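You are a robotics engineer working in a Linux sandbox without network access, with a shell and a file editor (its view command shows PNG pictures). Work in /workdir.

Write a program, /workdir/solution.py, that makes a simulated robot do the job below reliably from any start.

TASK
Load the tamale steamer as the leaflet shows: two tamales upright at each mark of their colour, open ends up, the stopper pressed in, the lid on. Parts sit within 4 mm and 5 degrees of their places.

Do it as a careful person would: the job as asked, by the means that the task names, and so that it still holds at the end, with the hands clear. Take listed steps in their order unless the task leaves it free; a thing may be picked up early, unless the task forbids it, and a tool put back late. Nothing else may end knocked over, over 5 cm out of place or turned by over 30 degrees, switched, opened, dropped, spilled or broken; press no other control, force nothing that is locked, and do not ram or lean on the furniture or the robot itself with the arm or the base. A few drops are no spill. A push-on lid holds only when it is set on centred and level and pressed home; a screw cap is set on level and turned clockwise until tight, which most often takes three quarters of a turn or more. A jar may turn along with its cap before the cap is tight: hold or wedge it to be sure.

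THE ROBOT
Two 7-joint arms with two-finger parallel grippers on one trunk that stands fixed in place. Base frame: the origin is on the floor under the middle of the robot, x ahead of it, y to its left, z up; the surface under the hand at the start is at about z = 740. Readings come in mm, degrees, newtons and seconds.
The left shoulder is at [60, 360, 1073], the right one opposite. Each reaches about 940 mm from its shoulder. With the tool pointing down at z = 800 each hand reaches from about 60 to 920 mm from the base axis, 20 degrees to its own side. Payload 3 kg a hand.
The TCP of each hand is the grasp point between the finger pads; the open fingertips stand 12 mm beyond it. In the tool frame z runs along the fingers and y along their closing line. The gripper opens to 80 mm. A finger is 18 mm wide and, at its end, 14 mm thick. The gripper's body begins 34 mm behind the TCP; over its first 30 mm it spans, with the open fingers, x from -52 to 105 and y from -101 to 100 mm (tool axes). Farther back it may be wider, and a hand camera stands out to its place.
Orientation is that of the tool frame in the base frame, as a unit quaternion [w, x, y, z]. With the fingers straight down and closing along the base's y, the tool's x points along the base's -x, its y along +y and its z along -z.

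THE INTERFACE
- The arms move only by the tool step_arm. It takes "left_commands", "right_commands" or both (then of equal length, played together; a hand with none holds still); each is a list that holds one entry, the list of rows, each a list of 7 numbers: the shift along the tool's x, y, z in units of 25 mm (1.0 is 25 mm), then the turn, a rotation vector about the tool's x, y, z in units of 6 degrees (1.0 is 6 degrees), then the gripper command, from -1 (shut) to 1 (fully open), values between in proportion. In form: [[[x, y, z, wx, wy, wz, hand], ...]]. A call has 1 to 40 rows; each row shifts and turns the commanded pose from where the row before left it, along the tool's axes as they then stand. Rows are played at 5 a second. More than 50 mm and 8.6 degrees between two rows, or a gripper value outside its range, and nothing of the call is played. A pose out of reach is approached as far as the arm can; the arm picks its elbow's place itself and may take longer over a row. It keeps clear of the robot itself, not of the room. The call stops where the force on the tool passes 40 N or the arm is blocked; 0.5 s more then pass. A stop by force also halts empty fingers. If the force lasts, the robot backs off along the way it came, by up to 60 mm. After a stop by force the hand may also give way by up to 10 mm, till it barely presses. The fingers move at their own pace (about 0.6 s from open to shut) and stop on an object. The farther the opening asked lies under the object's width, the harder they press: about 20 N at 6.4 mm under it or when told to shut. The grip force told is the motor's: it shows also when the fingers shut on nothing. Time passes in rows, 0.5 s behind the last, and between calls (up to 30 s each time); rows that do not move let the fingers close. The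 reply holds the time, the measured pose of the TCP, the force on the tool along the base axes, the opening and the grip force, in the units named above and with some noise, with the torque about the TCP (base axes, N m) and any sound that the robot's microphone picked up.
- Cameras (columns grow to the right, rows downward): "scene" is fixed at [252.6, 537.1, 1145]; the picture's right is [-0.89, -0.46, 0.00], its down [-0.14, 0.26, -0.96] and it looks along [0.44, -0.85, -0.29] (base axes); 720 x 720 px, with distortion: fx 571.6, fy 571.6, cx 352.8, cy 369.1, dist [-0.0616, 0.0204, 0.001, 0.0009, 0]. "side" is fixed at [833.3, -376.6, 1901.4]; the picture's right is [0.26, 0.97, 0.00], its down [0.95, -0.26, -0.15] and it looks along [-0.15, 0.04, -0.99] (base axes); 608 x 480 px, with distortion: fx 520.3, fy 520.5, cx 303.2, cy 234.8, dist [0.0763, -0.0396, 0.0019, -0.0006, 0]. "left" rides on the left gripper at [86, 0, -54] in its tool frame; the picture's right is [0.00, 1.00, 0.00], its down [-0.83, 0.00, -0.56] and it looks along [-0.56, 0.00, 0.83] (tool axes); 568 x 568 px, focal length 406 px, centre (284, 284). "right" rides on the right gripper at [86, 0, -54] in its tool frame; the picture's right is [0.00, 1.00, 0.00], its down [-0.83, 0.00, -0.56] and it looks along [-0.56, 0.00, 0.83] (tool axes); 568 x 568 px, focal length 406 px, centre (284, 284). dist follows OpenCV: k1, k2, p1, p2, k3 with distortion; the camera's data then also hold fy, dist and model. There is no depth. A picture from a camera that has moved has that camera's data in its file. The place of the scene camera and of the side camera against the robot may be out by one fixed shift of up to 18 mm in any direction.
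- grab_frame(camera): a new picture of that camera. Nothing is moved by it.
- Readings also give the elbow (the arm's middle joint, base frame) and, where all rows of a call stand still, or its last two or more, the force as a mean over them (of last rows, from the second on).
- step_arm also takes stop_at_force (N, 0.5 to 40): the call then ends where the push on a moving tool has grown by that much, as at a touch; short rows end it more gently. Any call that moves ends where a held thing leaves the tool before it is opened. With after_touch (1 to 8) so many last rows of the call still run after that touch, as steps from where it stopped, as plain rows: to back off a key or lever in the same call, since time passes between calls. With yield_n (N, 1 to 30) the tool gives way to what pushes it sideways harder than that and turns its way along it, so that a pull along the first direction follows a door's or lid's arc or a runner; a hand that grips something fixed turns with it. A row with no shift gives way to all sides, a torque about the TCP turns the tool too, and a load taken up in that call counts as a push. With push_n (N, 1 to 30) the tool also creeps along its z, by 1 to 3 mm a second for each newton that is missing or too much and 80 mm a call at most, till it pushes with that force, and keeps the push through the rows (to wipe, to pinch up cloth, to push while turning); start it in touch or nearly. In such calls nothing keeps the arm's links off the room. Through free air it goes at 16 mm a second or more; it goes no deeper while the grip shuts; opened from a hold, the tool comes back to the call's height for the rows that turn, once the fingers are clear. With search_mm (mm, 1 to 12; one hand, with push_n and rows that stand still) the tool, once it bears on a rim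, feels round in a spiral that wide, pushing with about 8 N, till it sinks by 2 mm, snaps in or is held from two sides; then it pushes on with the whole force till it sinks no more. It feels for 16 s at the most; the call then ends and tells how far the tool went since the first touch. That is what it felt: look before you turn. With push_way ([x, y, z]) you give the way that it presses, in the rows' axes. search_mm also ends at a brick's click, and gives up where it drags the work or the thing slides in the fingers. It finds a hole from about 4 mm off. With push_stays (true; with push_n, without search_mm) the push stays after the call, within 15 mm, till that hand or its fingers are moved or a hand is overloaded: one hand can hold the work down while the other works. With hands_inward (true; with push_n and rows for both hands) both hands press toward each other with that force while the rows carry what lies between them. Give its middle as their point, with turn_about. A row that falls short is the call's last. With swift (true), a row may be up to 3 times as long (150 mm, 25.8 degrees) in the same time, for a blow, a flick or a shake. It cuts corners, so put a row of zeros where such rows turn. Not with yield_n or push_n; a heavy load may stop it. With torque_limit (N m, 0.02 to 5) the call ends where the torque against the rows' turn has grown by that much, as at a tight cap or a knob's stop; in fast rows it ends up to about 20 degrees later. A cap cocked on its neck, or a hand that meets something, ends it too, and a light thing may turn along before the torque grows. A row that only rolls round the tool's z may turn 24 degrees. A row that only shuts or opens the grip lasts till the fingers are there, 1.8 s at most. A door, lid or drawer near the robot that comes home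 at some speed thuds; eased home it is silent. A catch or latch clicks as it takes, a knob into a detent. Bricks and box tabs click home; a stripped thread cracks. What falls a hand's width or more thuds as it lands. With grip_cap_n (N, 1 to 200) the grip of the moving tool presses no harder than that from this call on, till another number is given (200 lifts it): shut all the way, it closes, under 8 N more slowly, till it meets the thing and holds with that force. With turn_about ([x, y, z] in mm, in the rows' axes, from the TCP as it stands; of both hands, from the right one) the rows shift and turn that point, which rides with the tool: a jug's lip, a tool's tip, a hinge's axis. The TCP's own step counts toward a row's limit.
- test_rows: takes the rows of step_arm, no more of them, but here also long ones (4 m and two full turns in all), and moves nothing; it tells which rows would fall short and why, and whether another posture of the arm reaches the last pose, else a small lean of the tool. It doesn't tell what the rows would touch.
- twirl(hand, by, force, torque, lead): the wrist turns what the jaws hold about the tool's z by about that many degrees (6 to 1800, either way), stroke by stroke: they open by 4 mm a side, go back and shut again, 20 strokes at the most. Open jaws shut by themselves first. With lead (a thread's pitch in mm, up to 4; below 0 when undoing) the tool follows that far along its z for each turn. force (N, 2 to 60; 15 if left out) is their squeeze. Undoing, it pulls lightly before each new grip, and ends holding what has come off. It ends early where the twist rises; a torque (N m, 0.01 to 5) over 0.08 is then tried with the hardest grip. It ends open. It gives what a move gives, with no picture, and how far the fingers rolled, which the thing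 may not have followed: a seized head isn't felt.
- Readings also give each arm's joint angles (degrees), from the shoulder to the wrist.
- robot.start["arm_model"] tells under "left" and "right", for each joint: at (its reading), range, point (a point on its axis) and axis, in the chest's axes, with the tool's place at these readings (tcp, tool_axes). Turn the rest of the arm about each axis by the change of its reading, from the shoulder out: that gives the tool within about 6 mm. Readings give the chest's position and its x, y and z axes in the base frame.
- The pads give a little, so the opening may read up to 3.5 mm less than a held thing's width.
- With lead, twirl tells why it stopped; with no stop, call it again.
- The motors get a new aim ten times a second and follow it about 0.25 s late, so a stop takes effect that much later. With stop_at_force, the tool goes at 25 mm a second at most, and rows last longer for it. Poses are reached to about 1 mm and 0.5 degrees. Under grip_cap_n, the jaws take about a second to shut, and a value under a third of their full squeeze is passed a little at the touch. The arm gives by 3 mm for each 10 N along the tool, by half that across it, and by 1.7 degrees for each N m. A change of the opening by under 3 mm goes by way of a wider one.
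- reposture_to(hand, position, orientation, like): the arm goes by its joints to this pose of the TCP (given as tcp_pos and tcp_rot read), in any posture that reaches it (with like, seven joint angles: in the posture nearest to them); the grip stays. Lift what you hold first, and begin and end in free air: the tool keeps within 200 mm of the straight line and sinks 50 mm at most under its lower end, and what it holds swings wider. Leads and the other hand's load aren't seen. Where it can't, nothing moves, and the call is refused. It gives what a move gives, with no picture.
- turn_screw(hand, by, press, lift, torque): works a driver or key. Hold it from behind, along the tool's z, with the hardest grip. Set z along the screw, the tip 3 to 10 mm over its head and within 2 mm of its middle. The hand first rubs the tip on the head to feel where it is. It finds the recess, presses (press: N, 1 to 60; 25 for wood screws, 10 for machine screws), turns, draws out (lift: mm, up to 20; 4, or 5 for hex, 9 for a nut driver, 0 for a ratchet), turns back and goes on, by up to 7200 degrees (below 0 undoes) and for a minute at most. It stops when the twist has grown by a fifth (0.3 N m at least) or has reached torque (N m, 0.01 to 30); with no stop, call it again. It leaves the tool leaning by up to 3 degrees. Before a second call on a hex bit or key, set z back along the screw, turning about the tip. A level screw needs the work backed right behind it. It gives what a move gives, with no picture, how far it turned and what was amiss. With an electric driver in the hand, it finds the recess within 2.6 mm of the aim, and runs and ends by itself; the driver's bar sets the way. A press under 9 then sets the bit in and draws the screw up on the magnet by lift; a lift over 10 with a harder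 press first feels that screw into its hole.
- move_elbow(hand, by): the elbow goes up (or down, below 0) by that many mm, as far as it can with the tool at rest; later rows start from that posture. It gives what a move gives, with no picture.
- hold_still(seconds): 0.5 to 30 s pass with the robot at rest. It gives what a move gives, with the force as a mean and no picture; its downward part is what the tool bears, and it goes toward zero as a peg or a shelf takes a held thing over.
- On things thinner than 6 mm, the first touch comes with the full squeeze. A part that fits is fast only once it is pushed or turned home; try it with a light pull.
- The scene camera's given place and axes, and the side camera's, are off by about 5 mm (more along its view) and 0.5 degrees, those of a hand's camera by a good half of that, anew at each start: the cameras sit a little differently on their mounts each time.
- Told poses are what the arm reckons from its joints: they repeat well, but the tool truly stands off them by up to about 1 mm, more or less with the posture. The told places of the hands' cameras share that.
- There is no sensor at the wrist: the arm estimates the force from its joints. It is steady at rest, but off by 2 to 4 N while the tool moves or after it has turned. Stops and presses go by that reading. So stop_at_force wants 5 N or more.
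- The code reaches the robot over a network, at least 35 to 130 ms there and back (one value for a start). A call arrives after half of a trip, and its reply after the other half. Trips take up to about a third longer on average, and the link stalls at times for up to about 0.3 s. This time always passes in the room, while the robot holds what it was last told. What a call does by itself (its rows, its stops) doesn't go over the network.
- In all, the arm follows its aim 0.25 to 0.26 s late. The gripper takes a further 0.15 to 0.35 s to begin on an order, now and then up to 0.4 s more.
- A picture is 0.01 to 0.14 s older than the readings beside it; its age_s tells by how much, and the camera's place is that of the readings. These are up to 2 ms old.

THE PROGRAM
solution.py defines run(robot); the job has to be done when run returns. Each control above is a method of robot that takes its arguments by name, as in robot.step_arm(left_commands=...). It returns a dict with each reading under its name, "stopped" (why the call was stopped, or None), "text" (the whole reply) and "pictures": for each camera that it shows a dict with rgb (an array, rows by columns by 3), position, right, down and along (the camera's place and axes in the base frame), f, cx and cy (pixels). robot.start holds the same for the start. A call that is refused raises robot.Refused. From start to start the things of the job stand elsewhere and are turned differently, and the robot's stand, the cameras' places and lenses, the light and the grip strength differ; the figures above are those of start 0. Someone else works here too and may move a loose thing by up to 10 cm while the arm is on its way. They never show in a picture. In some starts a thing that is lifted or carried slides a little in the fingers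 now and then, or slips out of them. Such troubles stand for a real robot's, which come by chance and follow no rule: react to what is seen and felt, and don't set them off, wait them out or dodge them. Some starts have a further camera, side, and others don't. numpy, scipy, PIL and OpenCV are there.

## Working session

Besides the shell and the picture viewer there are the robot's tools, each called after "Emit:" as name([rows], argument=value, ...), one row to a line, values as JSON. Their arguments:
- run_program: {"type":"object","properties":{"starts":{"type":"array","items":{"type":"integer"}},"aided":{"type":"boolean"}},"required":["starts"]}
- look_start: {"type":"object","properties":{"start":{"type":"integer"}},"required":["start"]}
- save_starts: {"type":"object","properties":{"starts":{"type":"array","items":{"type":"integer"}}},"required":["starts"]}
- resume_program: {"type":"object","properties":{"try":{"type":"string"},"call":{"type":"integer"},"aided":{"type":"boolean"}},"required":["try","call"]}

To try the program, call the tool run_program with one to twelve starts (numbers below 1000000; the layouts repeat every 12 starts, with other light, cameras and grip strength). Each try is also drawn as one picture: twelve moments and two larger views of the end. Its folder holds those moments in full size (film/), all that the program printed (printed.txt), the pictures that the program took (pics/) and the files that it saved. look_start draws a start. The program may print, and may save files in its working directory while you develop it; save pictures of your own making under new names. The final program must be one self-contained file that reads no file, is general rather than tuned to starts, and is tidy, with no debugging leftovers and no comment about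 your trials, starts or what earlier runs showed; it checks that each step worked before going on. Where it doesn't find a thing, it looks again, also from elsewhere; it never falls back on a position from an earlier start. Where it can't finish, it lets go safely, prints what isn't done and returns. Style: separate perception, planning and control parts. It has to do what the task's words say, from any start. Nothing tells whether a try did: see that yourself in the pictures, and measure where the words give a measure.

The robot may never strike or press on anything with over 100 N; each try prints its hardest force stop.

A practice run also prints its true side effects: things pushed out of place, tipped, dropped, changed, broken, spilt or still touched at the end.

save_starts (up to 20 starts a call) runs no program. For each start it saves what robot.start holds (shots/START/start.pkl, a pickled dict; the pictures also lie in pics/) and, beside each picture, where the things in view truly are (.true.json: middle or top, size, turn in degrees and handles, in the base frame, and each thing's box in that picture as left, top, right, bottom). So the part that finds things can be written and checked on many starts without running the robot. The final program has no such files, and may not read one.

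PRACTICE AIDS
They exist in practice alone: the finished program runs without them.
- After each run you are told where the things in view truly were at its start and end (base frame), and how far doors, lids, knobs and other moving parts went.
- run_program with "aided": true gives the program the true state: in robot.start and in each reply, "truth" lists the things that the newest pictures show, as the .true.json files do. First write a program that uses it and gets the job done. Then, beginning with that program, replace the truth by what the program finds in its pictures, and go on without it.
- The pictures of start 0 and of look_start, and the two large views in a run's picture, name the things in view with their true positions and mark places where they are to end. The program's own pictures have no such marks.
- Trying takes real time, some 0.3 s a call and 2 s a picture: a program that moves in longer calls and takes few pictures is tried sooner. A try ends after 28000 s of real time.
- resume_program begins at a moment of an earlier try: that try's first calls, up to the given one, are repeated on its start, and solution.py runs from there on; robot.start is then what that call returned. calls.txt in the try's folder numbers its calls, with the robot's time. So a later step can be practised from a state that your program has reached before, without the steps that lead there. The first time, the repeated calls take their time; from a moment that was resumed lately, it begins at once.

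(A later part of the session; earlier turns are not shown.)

View /workdir/tmp/ov_side0.png

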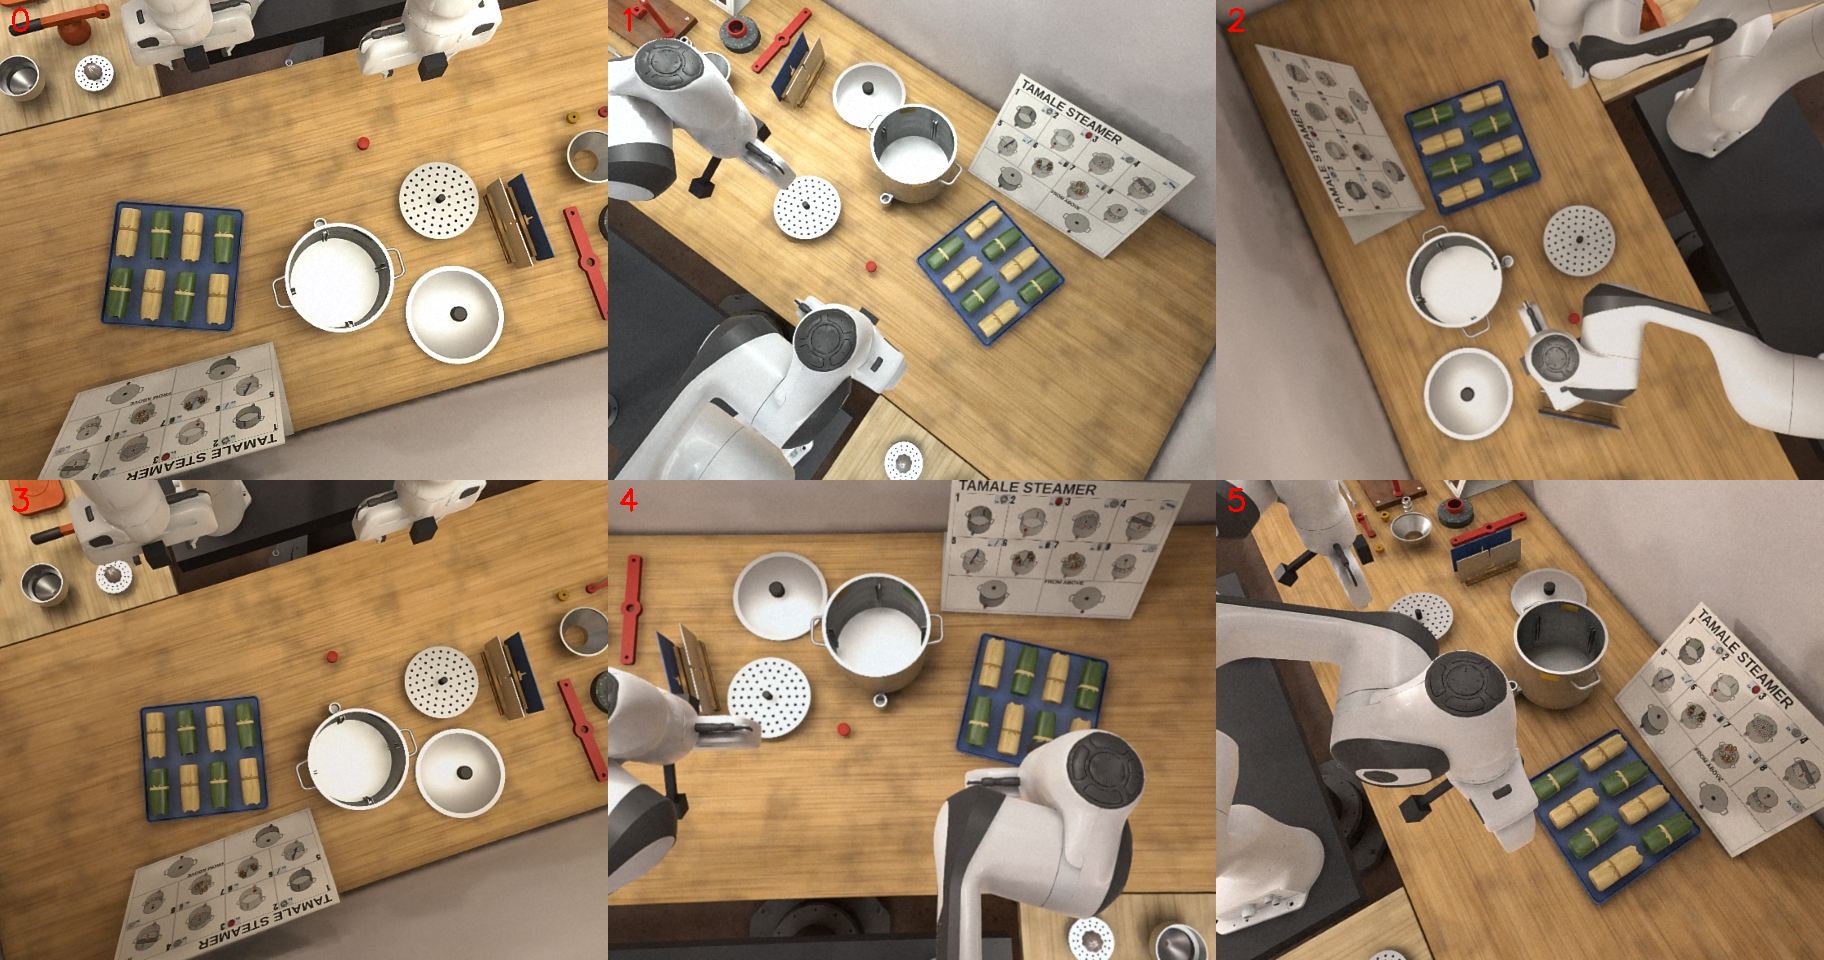

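View /workdir/tmp/ov_side1.png

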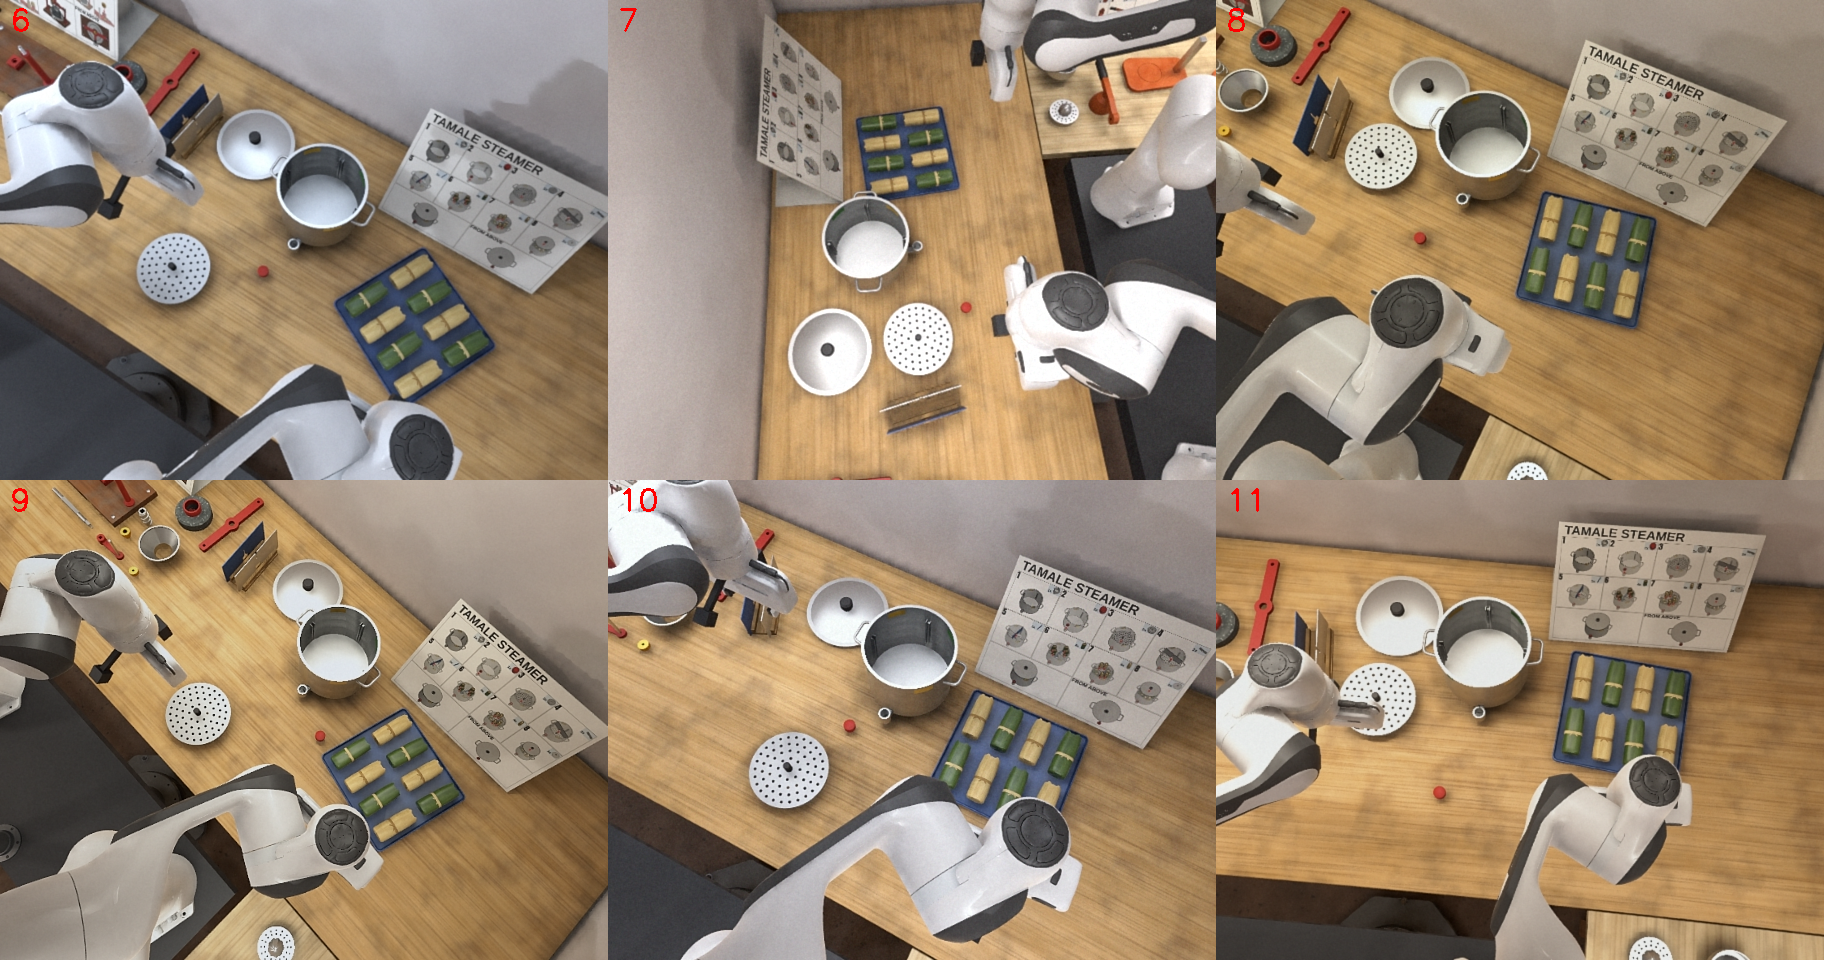

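```bash
cd /workdir; cat > tmp/base.py <<'E'
import numpy as np, cv2, pickle, json
from scipy.spatial.transform import Rotation as Rot

def quat2R(q): return Rot.from_quat([q[1],q[2],q[3],q[0]]).as_matrix()
def R2quat(R):
    q=Rot.from_matrix(R).as_quat(); return [float(q[3]),float(q[0]),float(q[1]),float(q[2])]
def unit(v): v=np.asarray(v,float); return v/np.linalg.norm(v)
def rot(axis,deg): return Rot.from_rotvec(unit(axis)*np.radians(deg)).as_matrix()
DOWN=np.array([[-1.,0,0],[0,1,0],[0,0,-1]])
def tool(yaw,pitch=0,roll=0):
    # pitch>0: fingers tilt forward (away from the camera side)
    return rot([0,0,1],yaw)@rot([0,1,0],-pitch)@DOWN@rot([0,0,1],roll)
CAM=np.array([86.,0,-54]); ALONG=np.array([-0.5636,0,0.826])
def view_pose(target,dist,R):
    return np.asarray(target,float)-R@(ALONG*dist+CAM)
class Bot:
    def __init__(s,robot):
        s.r=robot; s.last=robot.start; s.grip={'left':1.,'right':1.}
    def pose(s,h): return np.array(s.last[h+'_tcp_pos'],float),quat2R(s.last[h+'_tcp_rot'])
    def rows(s,h,way,v=45,w=8,start=None):
        p,R=start or s.pose(h); out=[]
        for q,Q in way:
            q=np.asarray(q,float)
            rv=Rot.from_matrix(R.T@Q).as_rotvec()
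            n=max(1,int(np.ceil(max(np.linalg.norm(q-p)/v,np.degrees(np.linalg.norm(rv))/w))))
            for i in range(n):
                Ri=R@Rot.from_rotvec(rv*i/n).as_matrix()
                out.append([*(Ri.T@(q-p)/n/25),*(np.degrees(rv)/n/6),s.grip[h]])
            p,R=q,Q
        return [[float(x) for x in r] for r in out]
    def play(s,h,rows,**kw):
        for i in range(0,len(rows),40):
            s.last=s.r.step_arm(**{h+'_commands':[rows[i:i+40]]},**kw)
            if s.last['stopped']: print('STOP',s.last['stopped']); break
        return s.last
    def go(s,h,way,v=45,w=8,**kw):
        r=s.play(h,s.rows(h,way,v,w),**kw)
        p,R=s.pose(h)
        print('go',h,np.round(way[-1][0],1),'err',np.round(p-way[-1][0],1),round(np.degrees(Rot.from_matrix(R.T@way[-1][1]).magnitude()),2),'q',r[h+'_joint angles'],'F',r[h+'_ft_force'],'t',r['t'])
        return r
    def jaws(s,h,g,n=1,**kw):
        s.grip[h]=g
        r=s.play(h,[[0,0,0,0,0,0,g]]*n,**kw)
        print('jaws',h,r[h+'_finger_gap'],r[h+'_finger_force'],r[h+'_ft_force'])
        return r
    def snap(s,cam,name=None):
        r=s.r.grab_frame(camera=cam)
        p=r['pictures'][cam]
        if name: pickle.dump((p,r.get('truth')),open(name+'.pkl','wb'))
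        return r
E
cat tmp/base.py > solution.py; cat >> solution.py <<'E'
def run(robot):
    b=Bot(robot)
    print(robot.start.get('truth'))
    R=tool(0,15)
    r=b.go('right',[(view_pose([930,-570,850],330,R),R)])
    print(r['text']); print(r.keys(), r['pictures'].keys())
    r=b.snap('right','leaf'); print(r['text'], r.keys())
    for y in (-470,-660):
        for z,x in ((890,960),(810,900)):
            b.go('right',[(view_pose([x,y,z+20],215,R),R)]); b.snap('right')
    R=tool(0,-34)
    b.go('right',[(view_pose([670,-600,760],330,R),R)]); b.snap('right','tray')
    b.go('left',[([450,200,1100],DOWN)])
    b.go('right',[([650,-600,1080],R),(view_pose([767,-240,900],230,R),R)]); b.snap('right','pot')
    R=tool(0,0)
    b.go('right',[(view_pose([767,-240,900],230,R),R)]); b.snap('right','pot2')
    b.go('right',[([500,-240,1000],R),([500,-240,850],tool(0,20))]); b.snap('right','pot3')
    b.go('right',[([400,-500,1050],DOWN)])
    R=tool(-90,10)
    b.go('left',[(view_pose([742,146,800],250,R),R)]); b.snap('left','div')
    R=tool(0,-34)
    b.go('left',[([700,200,1050],tool(-45,0)),(view_pose([762,122,800],250,R),R)]); b.snap('left','div2')
    R=tool(60,10)
    b.go('left',[(view_pose([742,98,800],250,R),R)]); b.snap('left','div3')
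E
```

```text
(no output)
```

Emit:
run_program(starts=[0], aided=true)

```text
start 0: the program ran to its end; ended at 36 s after 26 calls; force stops 0; side effects: none; picture: runs/002_start0/film.png
truly, at the start (base frame, mm): steaming rack middle [652.0, -23.0, 769.0], turned -86.0 degrees; wide divider middle [744.0, 98.0, 788.0], turned 2.0 degrees; narrow divider middle [742.0, 146.0, 788.0], turned 2.0 degrees; banana leaf tamale middle [611.0, -501.0, 760.0], turned -107.0 degrees; banana leaf tamale middle [711.0, -613.0, 760.0], turned -111.0 degrees; corn husk tamale middle [589.0, -568.0, 760.0], turned -108.0 degrees; corn husk tamale middle [543.0, -700.0, 760.0], turned -110.0 degrees; banana leaf tamale middle [566.0, -632.0, 760.0], turned -107.0 degrees; banana leaf tamale middle [666.0, -743.0, 760.0], turned -111.0 degrees; corn husk tamale middle [734.0, -545.0, 760.0], turned -108.0 degrees; corn husk tamale middle [688.0, -677.0, 760.0], turned -110.0 degrees; steamer lid middle [897.0, -59.0, 766.0], turned -92.0 degrees; filler stopper middle [481.0, -144.0, 754.0], turned 4.0 degrees; cone strainer middle [160.0, -695.0, 765.0], turned -180.0 degrees
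truly, at the end (base frame, mm): steaming rack middle [652.0, -23.0, 769.0], turned -86.0 degrees; wide divider middle [744.0, 98.0, 788.0], turned 2.0 degrees; narrow divider middle [742.0, 146.0, 788.0], turned 2.0 degrees; banana leaf tamale middle [611.0, -501.0, 760.0], turned -107.0 degrees; banana leaf tamale middle [711.0, -613.0, 760.0], turned -111.0 degrees; corn husk tamale middle [589.0, -568.0, 760.0], turned -108.0 degrees; corn husk tamale middle [543.0, -700.0, 760.0], turned -110.0 degrees; banana leaf tamale middle [566.0, -632.0, 760.0], turned -107.0 degrees; banana leaf tamale middle [666.0, -743.0, 760.0], turned -111.0 degrees; corn husk tamale middle [734.0, -545.0, 760.0], turned -108.0 degrees; corn husk tamale middle [688.0, -677.0, 760.0], turned -110.0 degrees; steamer lid middle [897.0, -59.0, 766.0], turned -92.0 degrees; filler stopper middle [481.0, -144.0, 754.0], turned 4.0 degrees; divider holder middle [743.0, 122.0, 751.0], turned 2.0 degrees; mill bridge middle [865.0, 255.0, 746.0], turned 0.0 degrees; corn hopper middle [650.0, 320.0, 767.0], turned -90.0 degrees
: 0.0
right_joint angles: [0.0, 31.9, -21.6, 84.8, 19.5, 52.5, -27.6]
right_elbow: [291.9, -390.1, 1301.0]
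right joints allow a turn about the tool's z of: [160.0, -190.0]
chest position: [-0.5, 0.2, 1072.9]
chest axes: [[1.0, 0.0, 0.0003], [0.0, 1.0, -0.0002], [-0.0003, 0.0002, 1.0]]
dict_keys(['stopped', 'text', 't', 'left_tcp_pos', 'left_tcp_rot', 'left_ft_force', 'left_wrist_torque', 'left_finger_gap', 'left_finger_force', 'left_joint angles', 'left_elbow', 'right_tcp_pos', 'right_tcp_rot', 'right_ft_force', 'right_wrist_torque', 'right_finger_gap', 'right_finger_force', 'right_joint angles', 'right_elbow', "right joints allow a turn about the tool's z of", 'chest position', 'chest axes', 'truth', 'pictures']) dict_keys([])
taken dict_keys(['stopped', 'text', 'taken', 'truth', 'pictures'])
go right [ 894.  -470.  1020.3] err [-0.4 -0.4  1.6] 0.39 q [-0.7, 58.2, -17.6, 41.2, 18.8, 67.3, -13.2] F [1.1, -0.2, -1.1] t 5.2
go right [ 834.  -470.   940.3] err [ 0.9 -0.7 -1.9] 0.26 q [6.5, 44.8, -20.1, 78.5, 21.9, 45.3, -20.0] F [-0.8, 0.0, -1.4] t 7.4
go right [ 894.  -660.  1020.3] err [-19.2  60.4 -25.7] 0.24 q [-12.8, 68.9, -17.4, 25.1, 21.6, 72.8, -21.2] F [0.0, 0.7, -1.2] t 9.4
go right [ 834.  -660.   940.3] err [-0.3  0.8 -0.1] 0.26 q [-15.9, 56.0, -11.2, 56.0, 17.9, 55.5, -29.4] F [0.2, -0.1, -1.3] t 11.1
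go right [ 709.3 -600.   997.1] err [ 50.6 -24.3 -23.2] 20.22 q [-15.2, 65.3, -14.1, 28.2, 7.6, 100.0, -22.1] F [-0.3, -0.2, 0.6] t 13.0
go left [ 450  200 1100] err [-1.2 -0.1 -0.9] 0.28 q [36.1, -24.2, -12.5, 138.8, -5.4, 64.8, 26.8] F [0.9, -0.8, 0.5] t 15.2
go right [ 806.9 -240.  1037.1] err [-115.3 -259.2   30.9] 0.14 q [-5.9, 58.2, -14.0, 27.1, 3.2, 128.4, -15.8] F [0.2, -1.0, -0.8] t 17.3
go right [ 723.4 -240.  1036. ] err [-1.1 -1.2  0.9] 0.36 q [14.8, 23.5, -5.6, 91.4, 2.8, 65.1, 8.5] F [-0.2, 0.3, -1.8] t 20.4
go right [ 500 -240  850] err [-0.2 -0.5  1.5] 0.12 q [33.9, 10.9, -26.7, 151.7, -54.9, -2.2, 63.7] F [0.5, 0.1, -0.6] t 23.3
go right [ 400 -500 1050] err [ 0.8  2.2 -1. ] 0.34 q [3.9, -33.6, -24.6, 151.8, -15.7, 60.4, -9.1] F [-0.6, 0.7, -0.4] t 26.6
go left [742.  226.5 940.6] err [-0.3 -0.3  0.8] 0.32 q [22.4, 33.7, -16.2, 91.5, 22.5, 56.7, -93.8] F [-0.3, -2.3, 1.3] t 29.6
go left [801.8 122.  957.1] err [-47.8  37.4  44.4] 26.35 q [22.5, 62.5, -22.4, 30.0, 19.9, 107.4, -10.0] F [0.0, -0.2, 1.3] t 32.5
go left [701.7  28.2 940.6] err [-0.3  2.  -0.2] 0.62 q [62.0, 47.6, -44.9, 82.1, 24.8, 61.9, 75.7] F [0.2, -0.3, 1.1] t 36.2
```

```bash
cd /workdir; ls runs/002_start0 runs/002_start0/pics; head -c 1500 runs/002_start0/calls.txt; grep -v '^\[{' runs/002_start0/printed.txt | head -30; cat > tmp/mont.py <<'E'
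import sys,cv2,numpy as np
# mont.py out cols scale files...
out,cols,sc=sys.argv[1],int(sys.argv[2]),float(sys.argv[3])
ims=[]
for f in sys.argv[4:]:
    im=cv2.imread(f); 
    if ims: im=cv2.resize(im,ims[0].shape[1::-1],interpolation=cv2.INTER_CUBIC if sc>=1 else cv2.INTER_AREA)
    else: im=cv2.resize(im,None,fx=sc,fy=sc,interpolation=cv2.INTER_CUBIC if sc>=1 else cv2.INTER_AREA)
    cv2.putText(im,f.split('/')[-1][:-4],(5,15),0,0.5,(0,0,255),1); ims.append(im)
while len(ims)%cols: ims.append(ims[0]*0)
cv2.imwrite(out,np.vstack([np.hstack(ims[i:i+cols]) for i in range(0,len(ims),cols)]))
E
python3 tmp/mont.py tmp/m.png 2 1.6 $(ls runs/002_start0/pics/*right.png | sed -n '2,5p')
```

```text
runs/002_start0:
calls.txt
div.pkl
div2.pkl
div3.pkl
film
film.png
leaf.pkl
pics
pot.pkl
pot2.pkl
pot3.pkl
printed.txt
solution.py
tray.pkl

runs/002_start0/pics:
000_left.json
000_left.png
000_right.json
000_right.png
000_scene.json
000_scene.png
000_side.json
000_side.png
002_right.json
002_right.png
005_right.json
005_right.png
007_right.json
007_right.png
009_right.json
009_right.png
012_right.json
012_right.png
014_right.json
014_right.png
018_right.json
018_right.png
020_right.json
020_right.png
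023_right.json
023_right.png
027_left.json
027_left.png
029_left.json
029_left.png
032_left.json
032_left.png
1 2.9 s step_arm
2 3.0 s grab_frame
3 5.2 s step_arm
4 5.3 s grab_frame
5 7.4 s step_arm
6 7.5 s grab_frame
7 9.4 s step_arm
8 9.6 s grab_frame
9 11.1 s step_arm
10 11.2 s grab_frame
11 13.0 s step_arm
12 13.1 s grab_frame
13 15.2 s step_arm
14 17.3 s step_arm
15 17.5 s grab_frame
16 20.4 s step_arm
17 20.5 s grab_frame
18 23.3 s step_arm
19 23.4 s grab_frame
20 26.6 s step_arm
21 29.6 s step_arm
22 29.8 s grab_frame
23 32.5 s step_arm
24 32.6 s grab_frame
25 36.2 s step_arm
26 36.4 s grab_frame
go right [ 776.8 -570.  1035.3] err [0.1 0.5 0.2] 0.44 q [0.0, 31.9, -21.6, 84.8, 19.5, 52.5, -27.6] F [0.0, 1.7, -1.4] t 2.9
t: 2.9
left_tcp_pos: [474.9, -96.0, 1102.6]
left_tcp_rot: [0.0, 0.0, 1.0, 0.0]
left_ft_force: [-0.1, -0.1, 0.2]
left_wrist_torque: [-0.03, 0.09, -0.07]
left_finger_gap: 80.1
left_finger_force: 0.0
left_joint angles: [47.6, 10.8, 0.0, 99.9, 0.0, 69.3, 47.7]
left_elbow: [154.9, 255.9, 1368.2]
right_tcp_pos: [776.9, -569.5, 1035.5]
right_tcp_rot: [0.127, -0.001, 0.992, -0.001]
right_ft_force: [0.0, 1.7, -1.4]
right_wrist_torque: [-0.2, 0.04, 0.09]
right_finger_gap: 80.1
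right_finger_force: 0.0
right_joint angles: [0.0, 31.9, -21.6, 84.8, 19.5, 52.5, -27.6]
right_elbow: [291.9, -390.1, 1301.0]
right joints allow a turn about the tool's z of: [160.0, -190.0]
chest position: [-0.5, 0.2, 1072.9]
chest axes: [[1.0, 0.0, 0.0003], [0.0, 1.0, -0.0002], [-0.0003, 0.0002, 1.0]]
dict_keys(['stopped', 'text', 't', 'left_tcp_pos', 'left_tcp_rot', 'left_ft_force', 'left_wrist_torque', 'left_finger_gap', 'left_finger_force', 'left_joint angles', 'left_elbow', 'right_tcp_pos', 'right_tcp_rot', 'right_ft_force', 'right_wrist_torque', 'right_finger_gap', 'right_finger_force', 'right_joint angles', 'right_elbow', "right joints allow a turn about the tool's z of", 'chest position', 'chest axes', 'truth', 'pictures']) dict_keys([])
taken dict_keys(['stopped', 'text', 'taken', 'truth', 'pictures'])
go right [ 894.  -470.  1020.3] err [-0.4 -0.4  1.6] 0.39 q [-0.7, 58.2, -17.6, 41.2, 18.8, 67.3, -13.2] F [1.1, -0.2, -1.1] t 5.2
go right [ 834.  -470.   940.3] err [ 0.9 -0.7 -1.9] 0.26 q [6.5, 44.8, -20.1, 78.5, 21.9, 45.3, -20.0] F [-0.8, 0.0, -1.4] t 7.4
go right [ 894.  -660.  1020.3] err [-19.2  60.4 -25.7] 0.24 q [-12.8, 68.9, -17.4, 25.1, 21.6, 72.8, -21.2] F [0.0, 0.7, -1.2] t 9.4
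go right [ 834.  -660.   940.3] err [-0.3  0.8 -0.1] 0.26 q [-15.9, 56.0, -11.2, 56.0, 17.9, 55.5, -29.4] F [0.2, -0.1, -1.3] t 11.1
go right [ 709.3 -600.   997.1] err [ 50.6 -24.3 -23.2] 20.22 q [-15.2, 65.3, -14.1, 28.2, 7.6, 100.0, -22.1] F [-0.3, -0.2, 0.6] t 13.0
go left [ 450  200 1100] err [-1.2 -0.1 -0.9] 0.28 q [36.1, -24.2, -12.5, 138.8, -5.4, 64.8, 26.8] F [0.9, -0.8, 0.5] t 15.2
go right [ 806.9 -240.  1037.1] err [-115.3 -259.2   30.9] 0.14 q [-5.9, 58.2, -14.0, 27.1, 3.2, 128.4, -15.8] F [0.2, -1.0, -0.8] t 17.3
```

View /workdir/tmp/m.png

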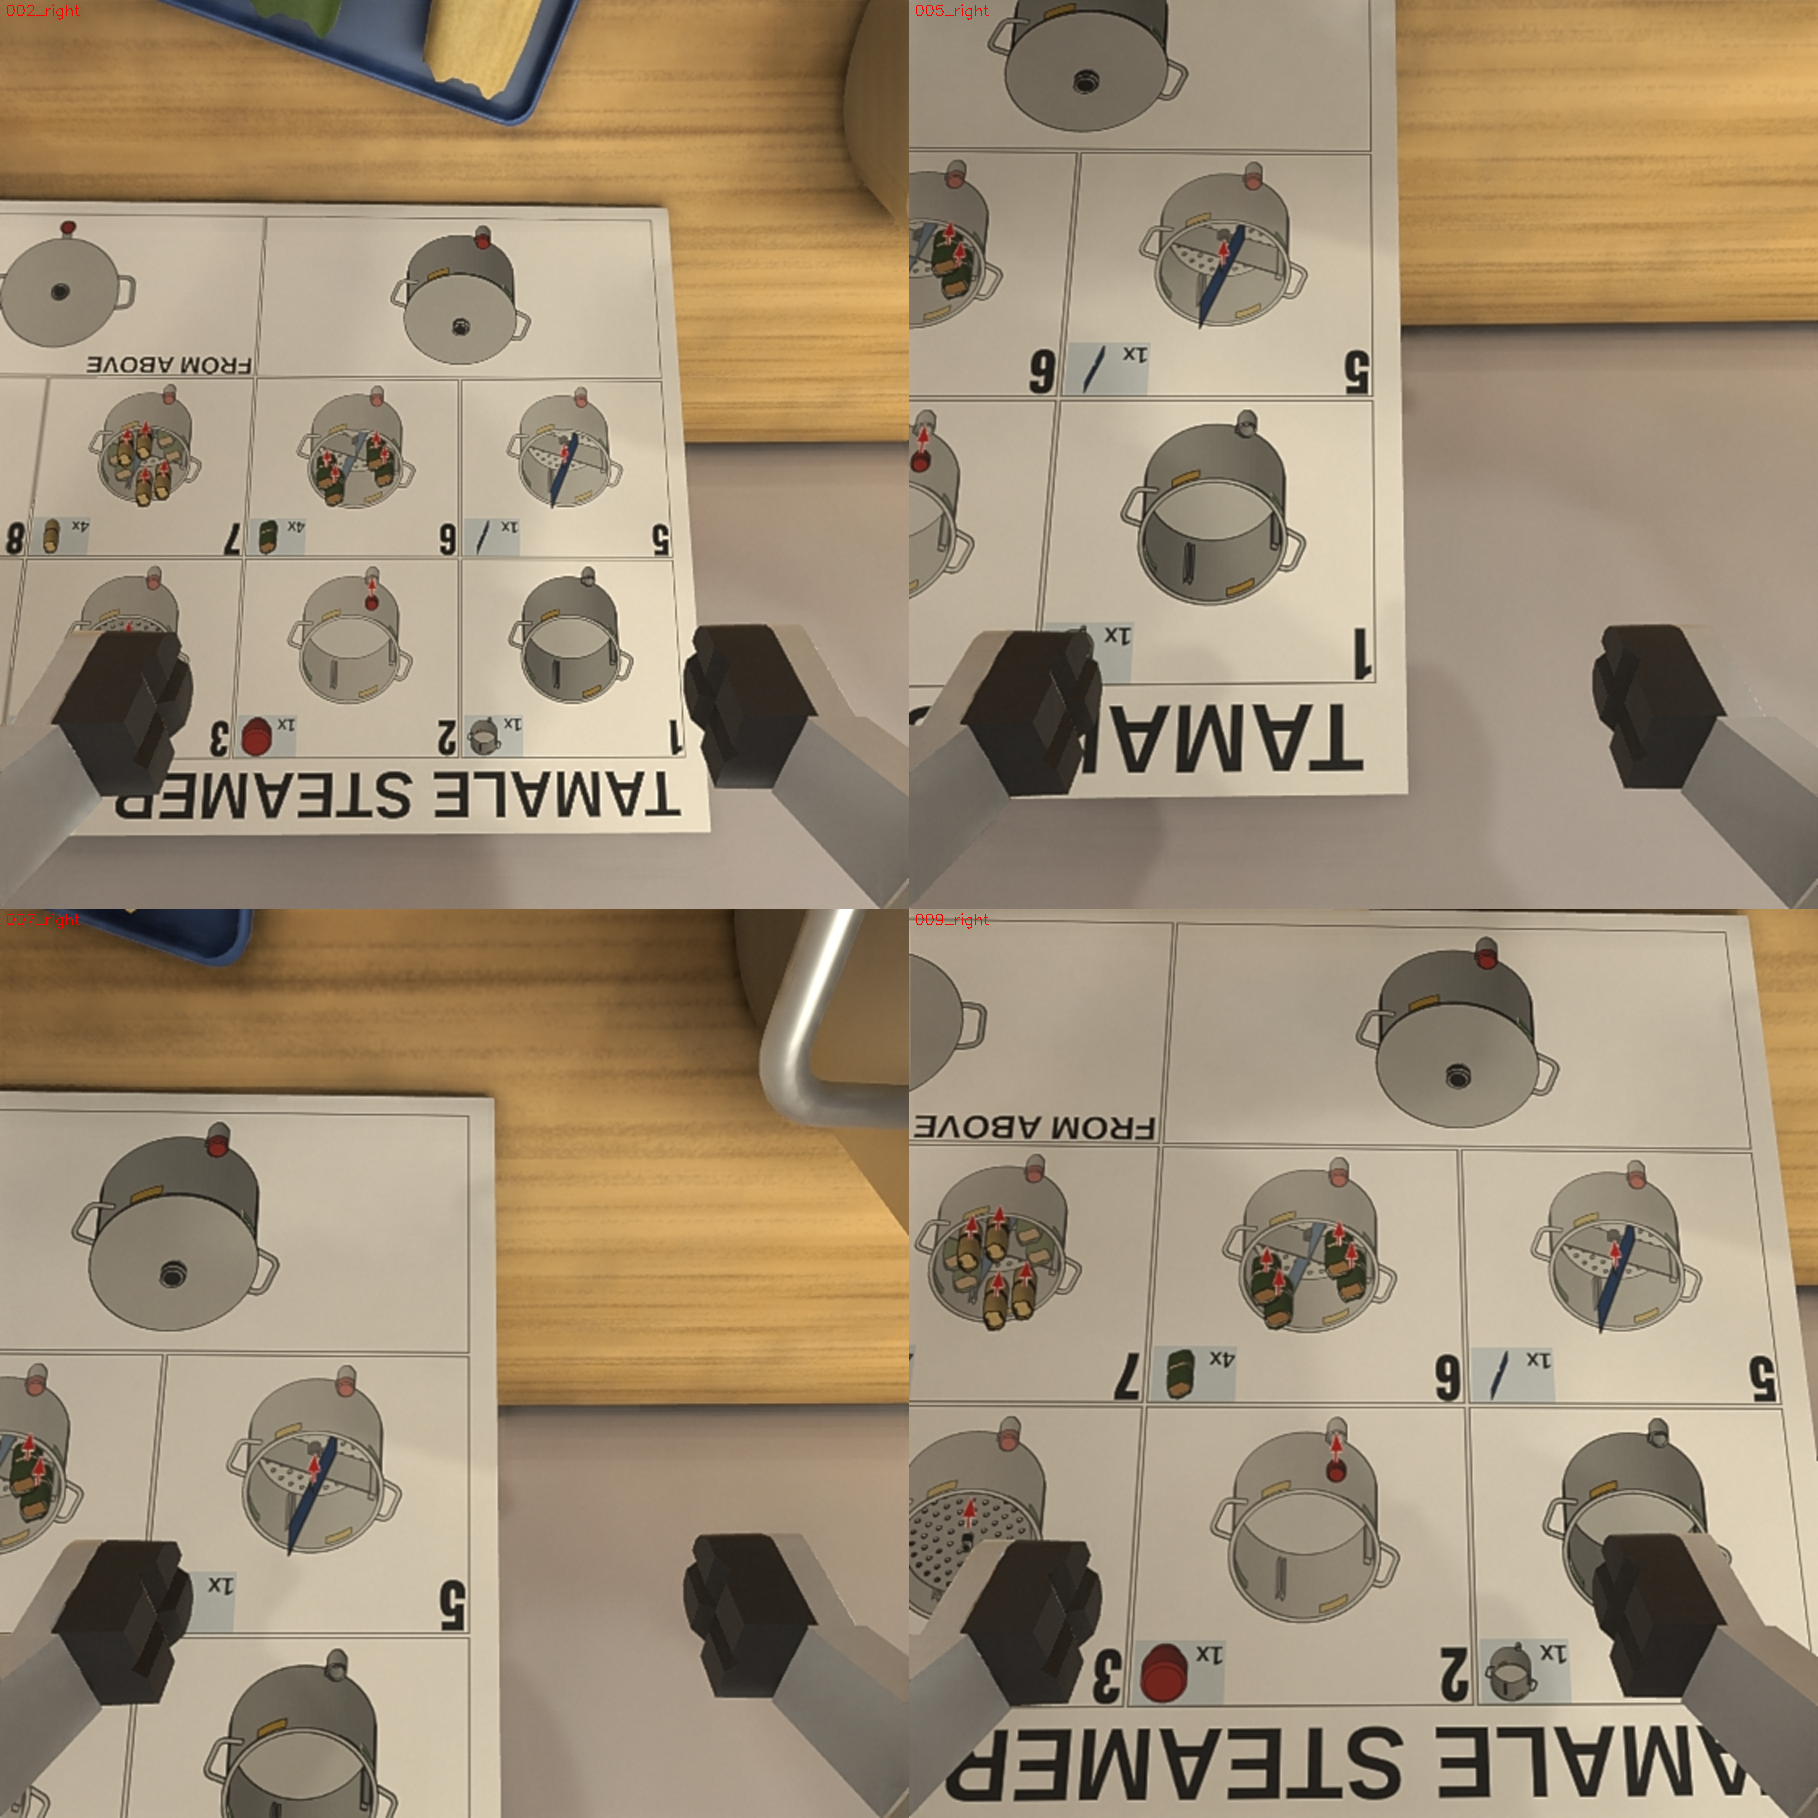

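```bash
cd /workdir; P=runs/002_start0/pics; python3 tmp/mont.py tmp/m.png 3 1.1 $P/012_right.png $P/014_right.png $P/020_right.png $P/023_right.png $P/027_left.png $P/032_left.png
```

```text
(no output)
```

View /workdir/tmp/m.png

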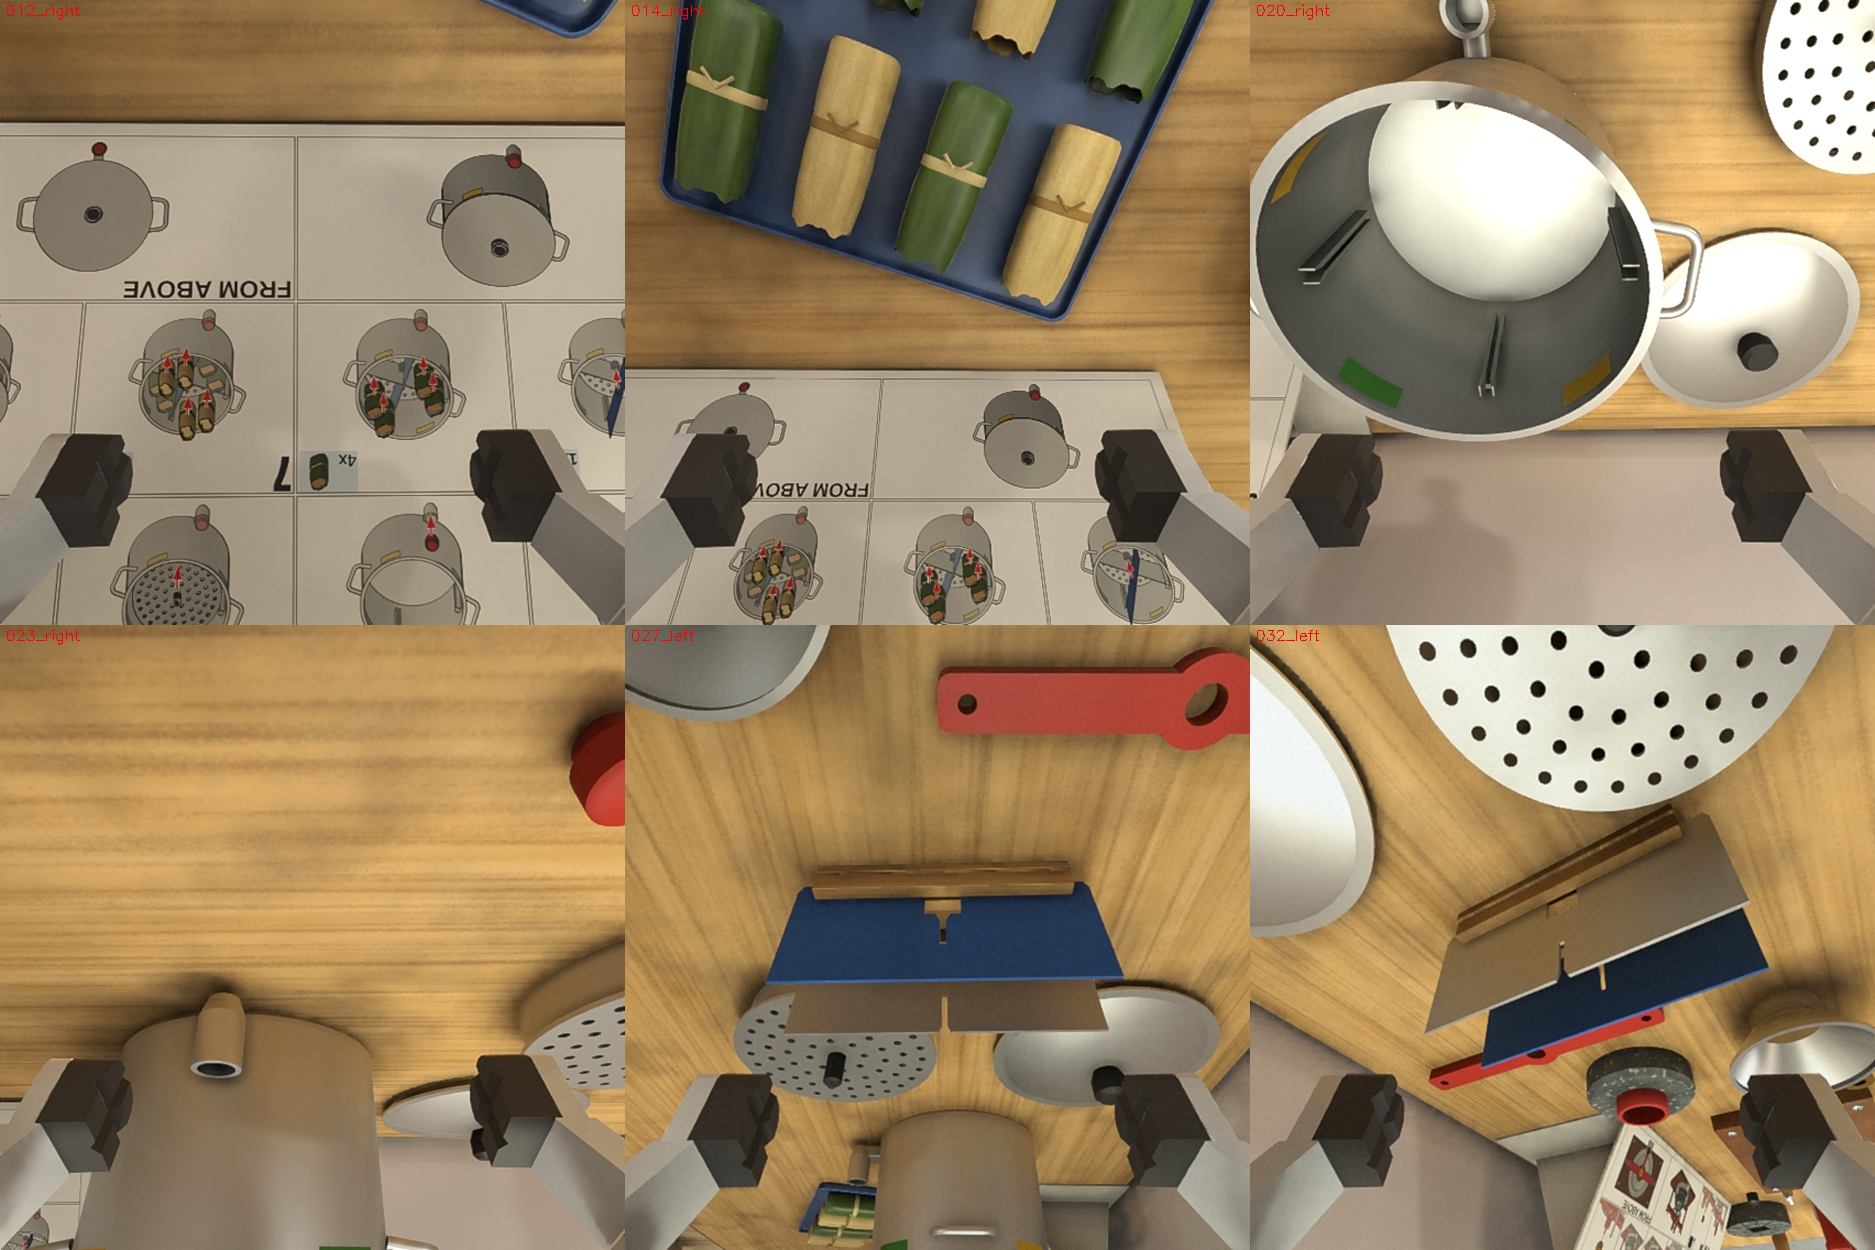

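```bash
cd /workdir; cat > tmp/geo.py <<'E'
import numpy as np, cv2, json
def load(path):
    c=json.load(open(path+'.json'))
    for k in ('position','right','down','along'): c[k]=np.array(c[k],float)
    c['rgb']=cv2.imread(path+'.png')[:,:,::-1].copy(); return c
def ray(c,u,v):
    d=c['along']+c['right']*(u-c['cx'])/c['f']+c['down']*(v-c['cy'])/c['f']; return d/np.linalg.norm(d)
def onz(c,u,v,z):
    d=ray(c,u,v); return c['position']+d*(z-c['position'][2])/d[2]
def onplane(c,u,v,p,n):
    d=ray(c,u,v); return c['position']+d*np.dot(np.array(p)-c['position'],n)/np.dot(d,n)
def proj(c,P):
    d=np.asarray(P,float)-c['position']; z=d@c['along']
    return np.stack([c['cx']+c['f']*(d@c['right'])/z,c['cy']+c['f']*(d@c['down'])/z],-1)
def tri(obs):
    A=np.zeros((3,3));b=np.zeros(3)
    for c,u,v in obs:
        d=ray(c,u,v); M=np.eye(3)-np.outer(d,d); A+=M; b+=M@c['position']
    return np.linalg.solve(A,b)
def ortho(c,o,ex,ey,w,h,s):
    X,Y=np.meshgrid(np.arange(int(w*s))/s,np.arange(int(h*s))/s)
    P=np.array(o)+X[...,None]*np.array(ex)+Y[...,None]*np.array(ey)
    uv=proj(c,P).astype(np.float32)
    return cv2.remap(c['rgb'],uv[...,0],uv[...,1],cv2.INTER_CUBIC)[:,:,::-1].copy()
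def grid(im,s,x0,y0,step=10,sx=1,sy=1):
    o=im.copy()
    for k in range(0,int(im.shape[1]/s)+1,step):
        cv2.line(o,(int(k*s),0),(int(k*s),im.shape[0]),(255,0,255),1)
    for k in range(0,int(im.shape[0]/s)+1,step):
        cv2.line(o,(0,int(k*s)),(im.shape[1],int(k*s)),(255,0,255),1)
    o=cv2.addWeighted(im,0.75,o,0.25,0)
    for k in range(0,int(im.shape[1]/s)+1,step*2): cv2.putText(o,str(x0+sx*k),(int(k*s),10),0,0.35,(255,0,0),1)
    for k in range(0,int(im.shape[0]/s)+1,step*2): cv2.putText(o,str(y0+sy*k),(0,int(k*s)),0,0.35,(255,0,0),1)
    return o
E
cat > tmp/a.py <<'E'
from geo import *
P='../runs/002_start0/pics/'
a=load(P+'002_right');b=load(P+'005_right');c=load(P+'007_right');d=load(P+'009_right')
f=lambda u,v:((u%909+.5)/1.6-.5,(v%909+.5)/1.6-.5)
print('leaf top',tri([(a,*f(710,831)),(b,*f(1408,793))]))
print('leaf bot',tri([(a,*f(667,209)),(c,*f(493,1098)),(d,*f(1747,916))]))
p=load(P+'020_right')
g=lambda u,v:((u%625+.5)/1.1-.5,(v%625+.5)/1.1-.5)
im=ortho(p,[640,-370,900],[0,1,0],[1,0,0],270,250,3.5)
im1=grid(im,3.5,-370,640)
q=load(P+'027_left')
ex=np.array([np.cos(np.radians(2)),np.sin(np.radians(2)),0])
im2=grid(ortho(q,np.array([742,147,850])-110*ex,ex,[0,0,-1],220,125,3.5),3.5,-110,850,sy=-1)
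q=load(P+'032_left')
im3=grid(ortho(q,np.array([744,97,850])-110*ex,ex,[0,0,-1],220,125.2,3.5),3.5,-110,850,sy=-1)
cv2.imwrite('m.png',np.hstack([im1,np.vstack([im2,im3])]))
s=load(P+'023_right')
print('filler',tri([(p,*g(1465,8)),(s,*g(216,1069))]))
E
cd tmp; python3 a.py
```

```text
leaf top [1003.80183112 -457.18623762 1001.63174853]
leaf bot [ 853.08357115 -457.50495726  741.48756247]
filler [ 637.29527102 -292.59847797  788.07848922]
```

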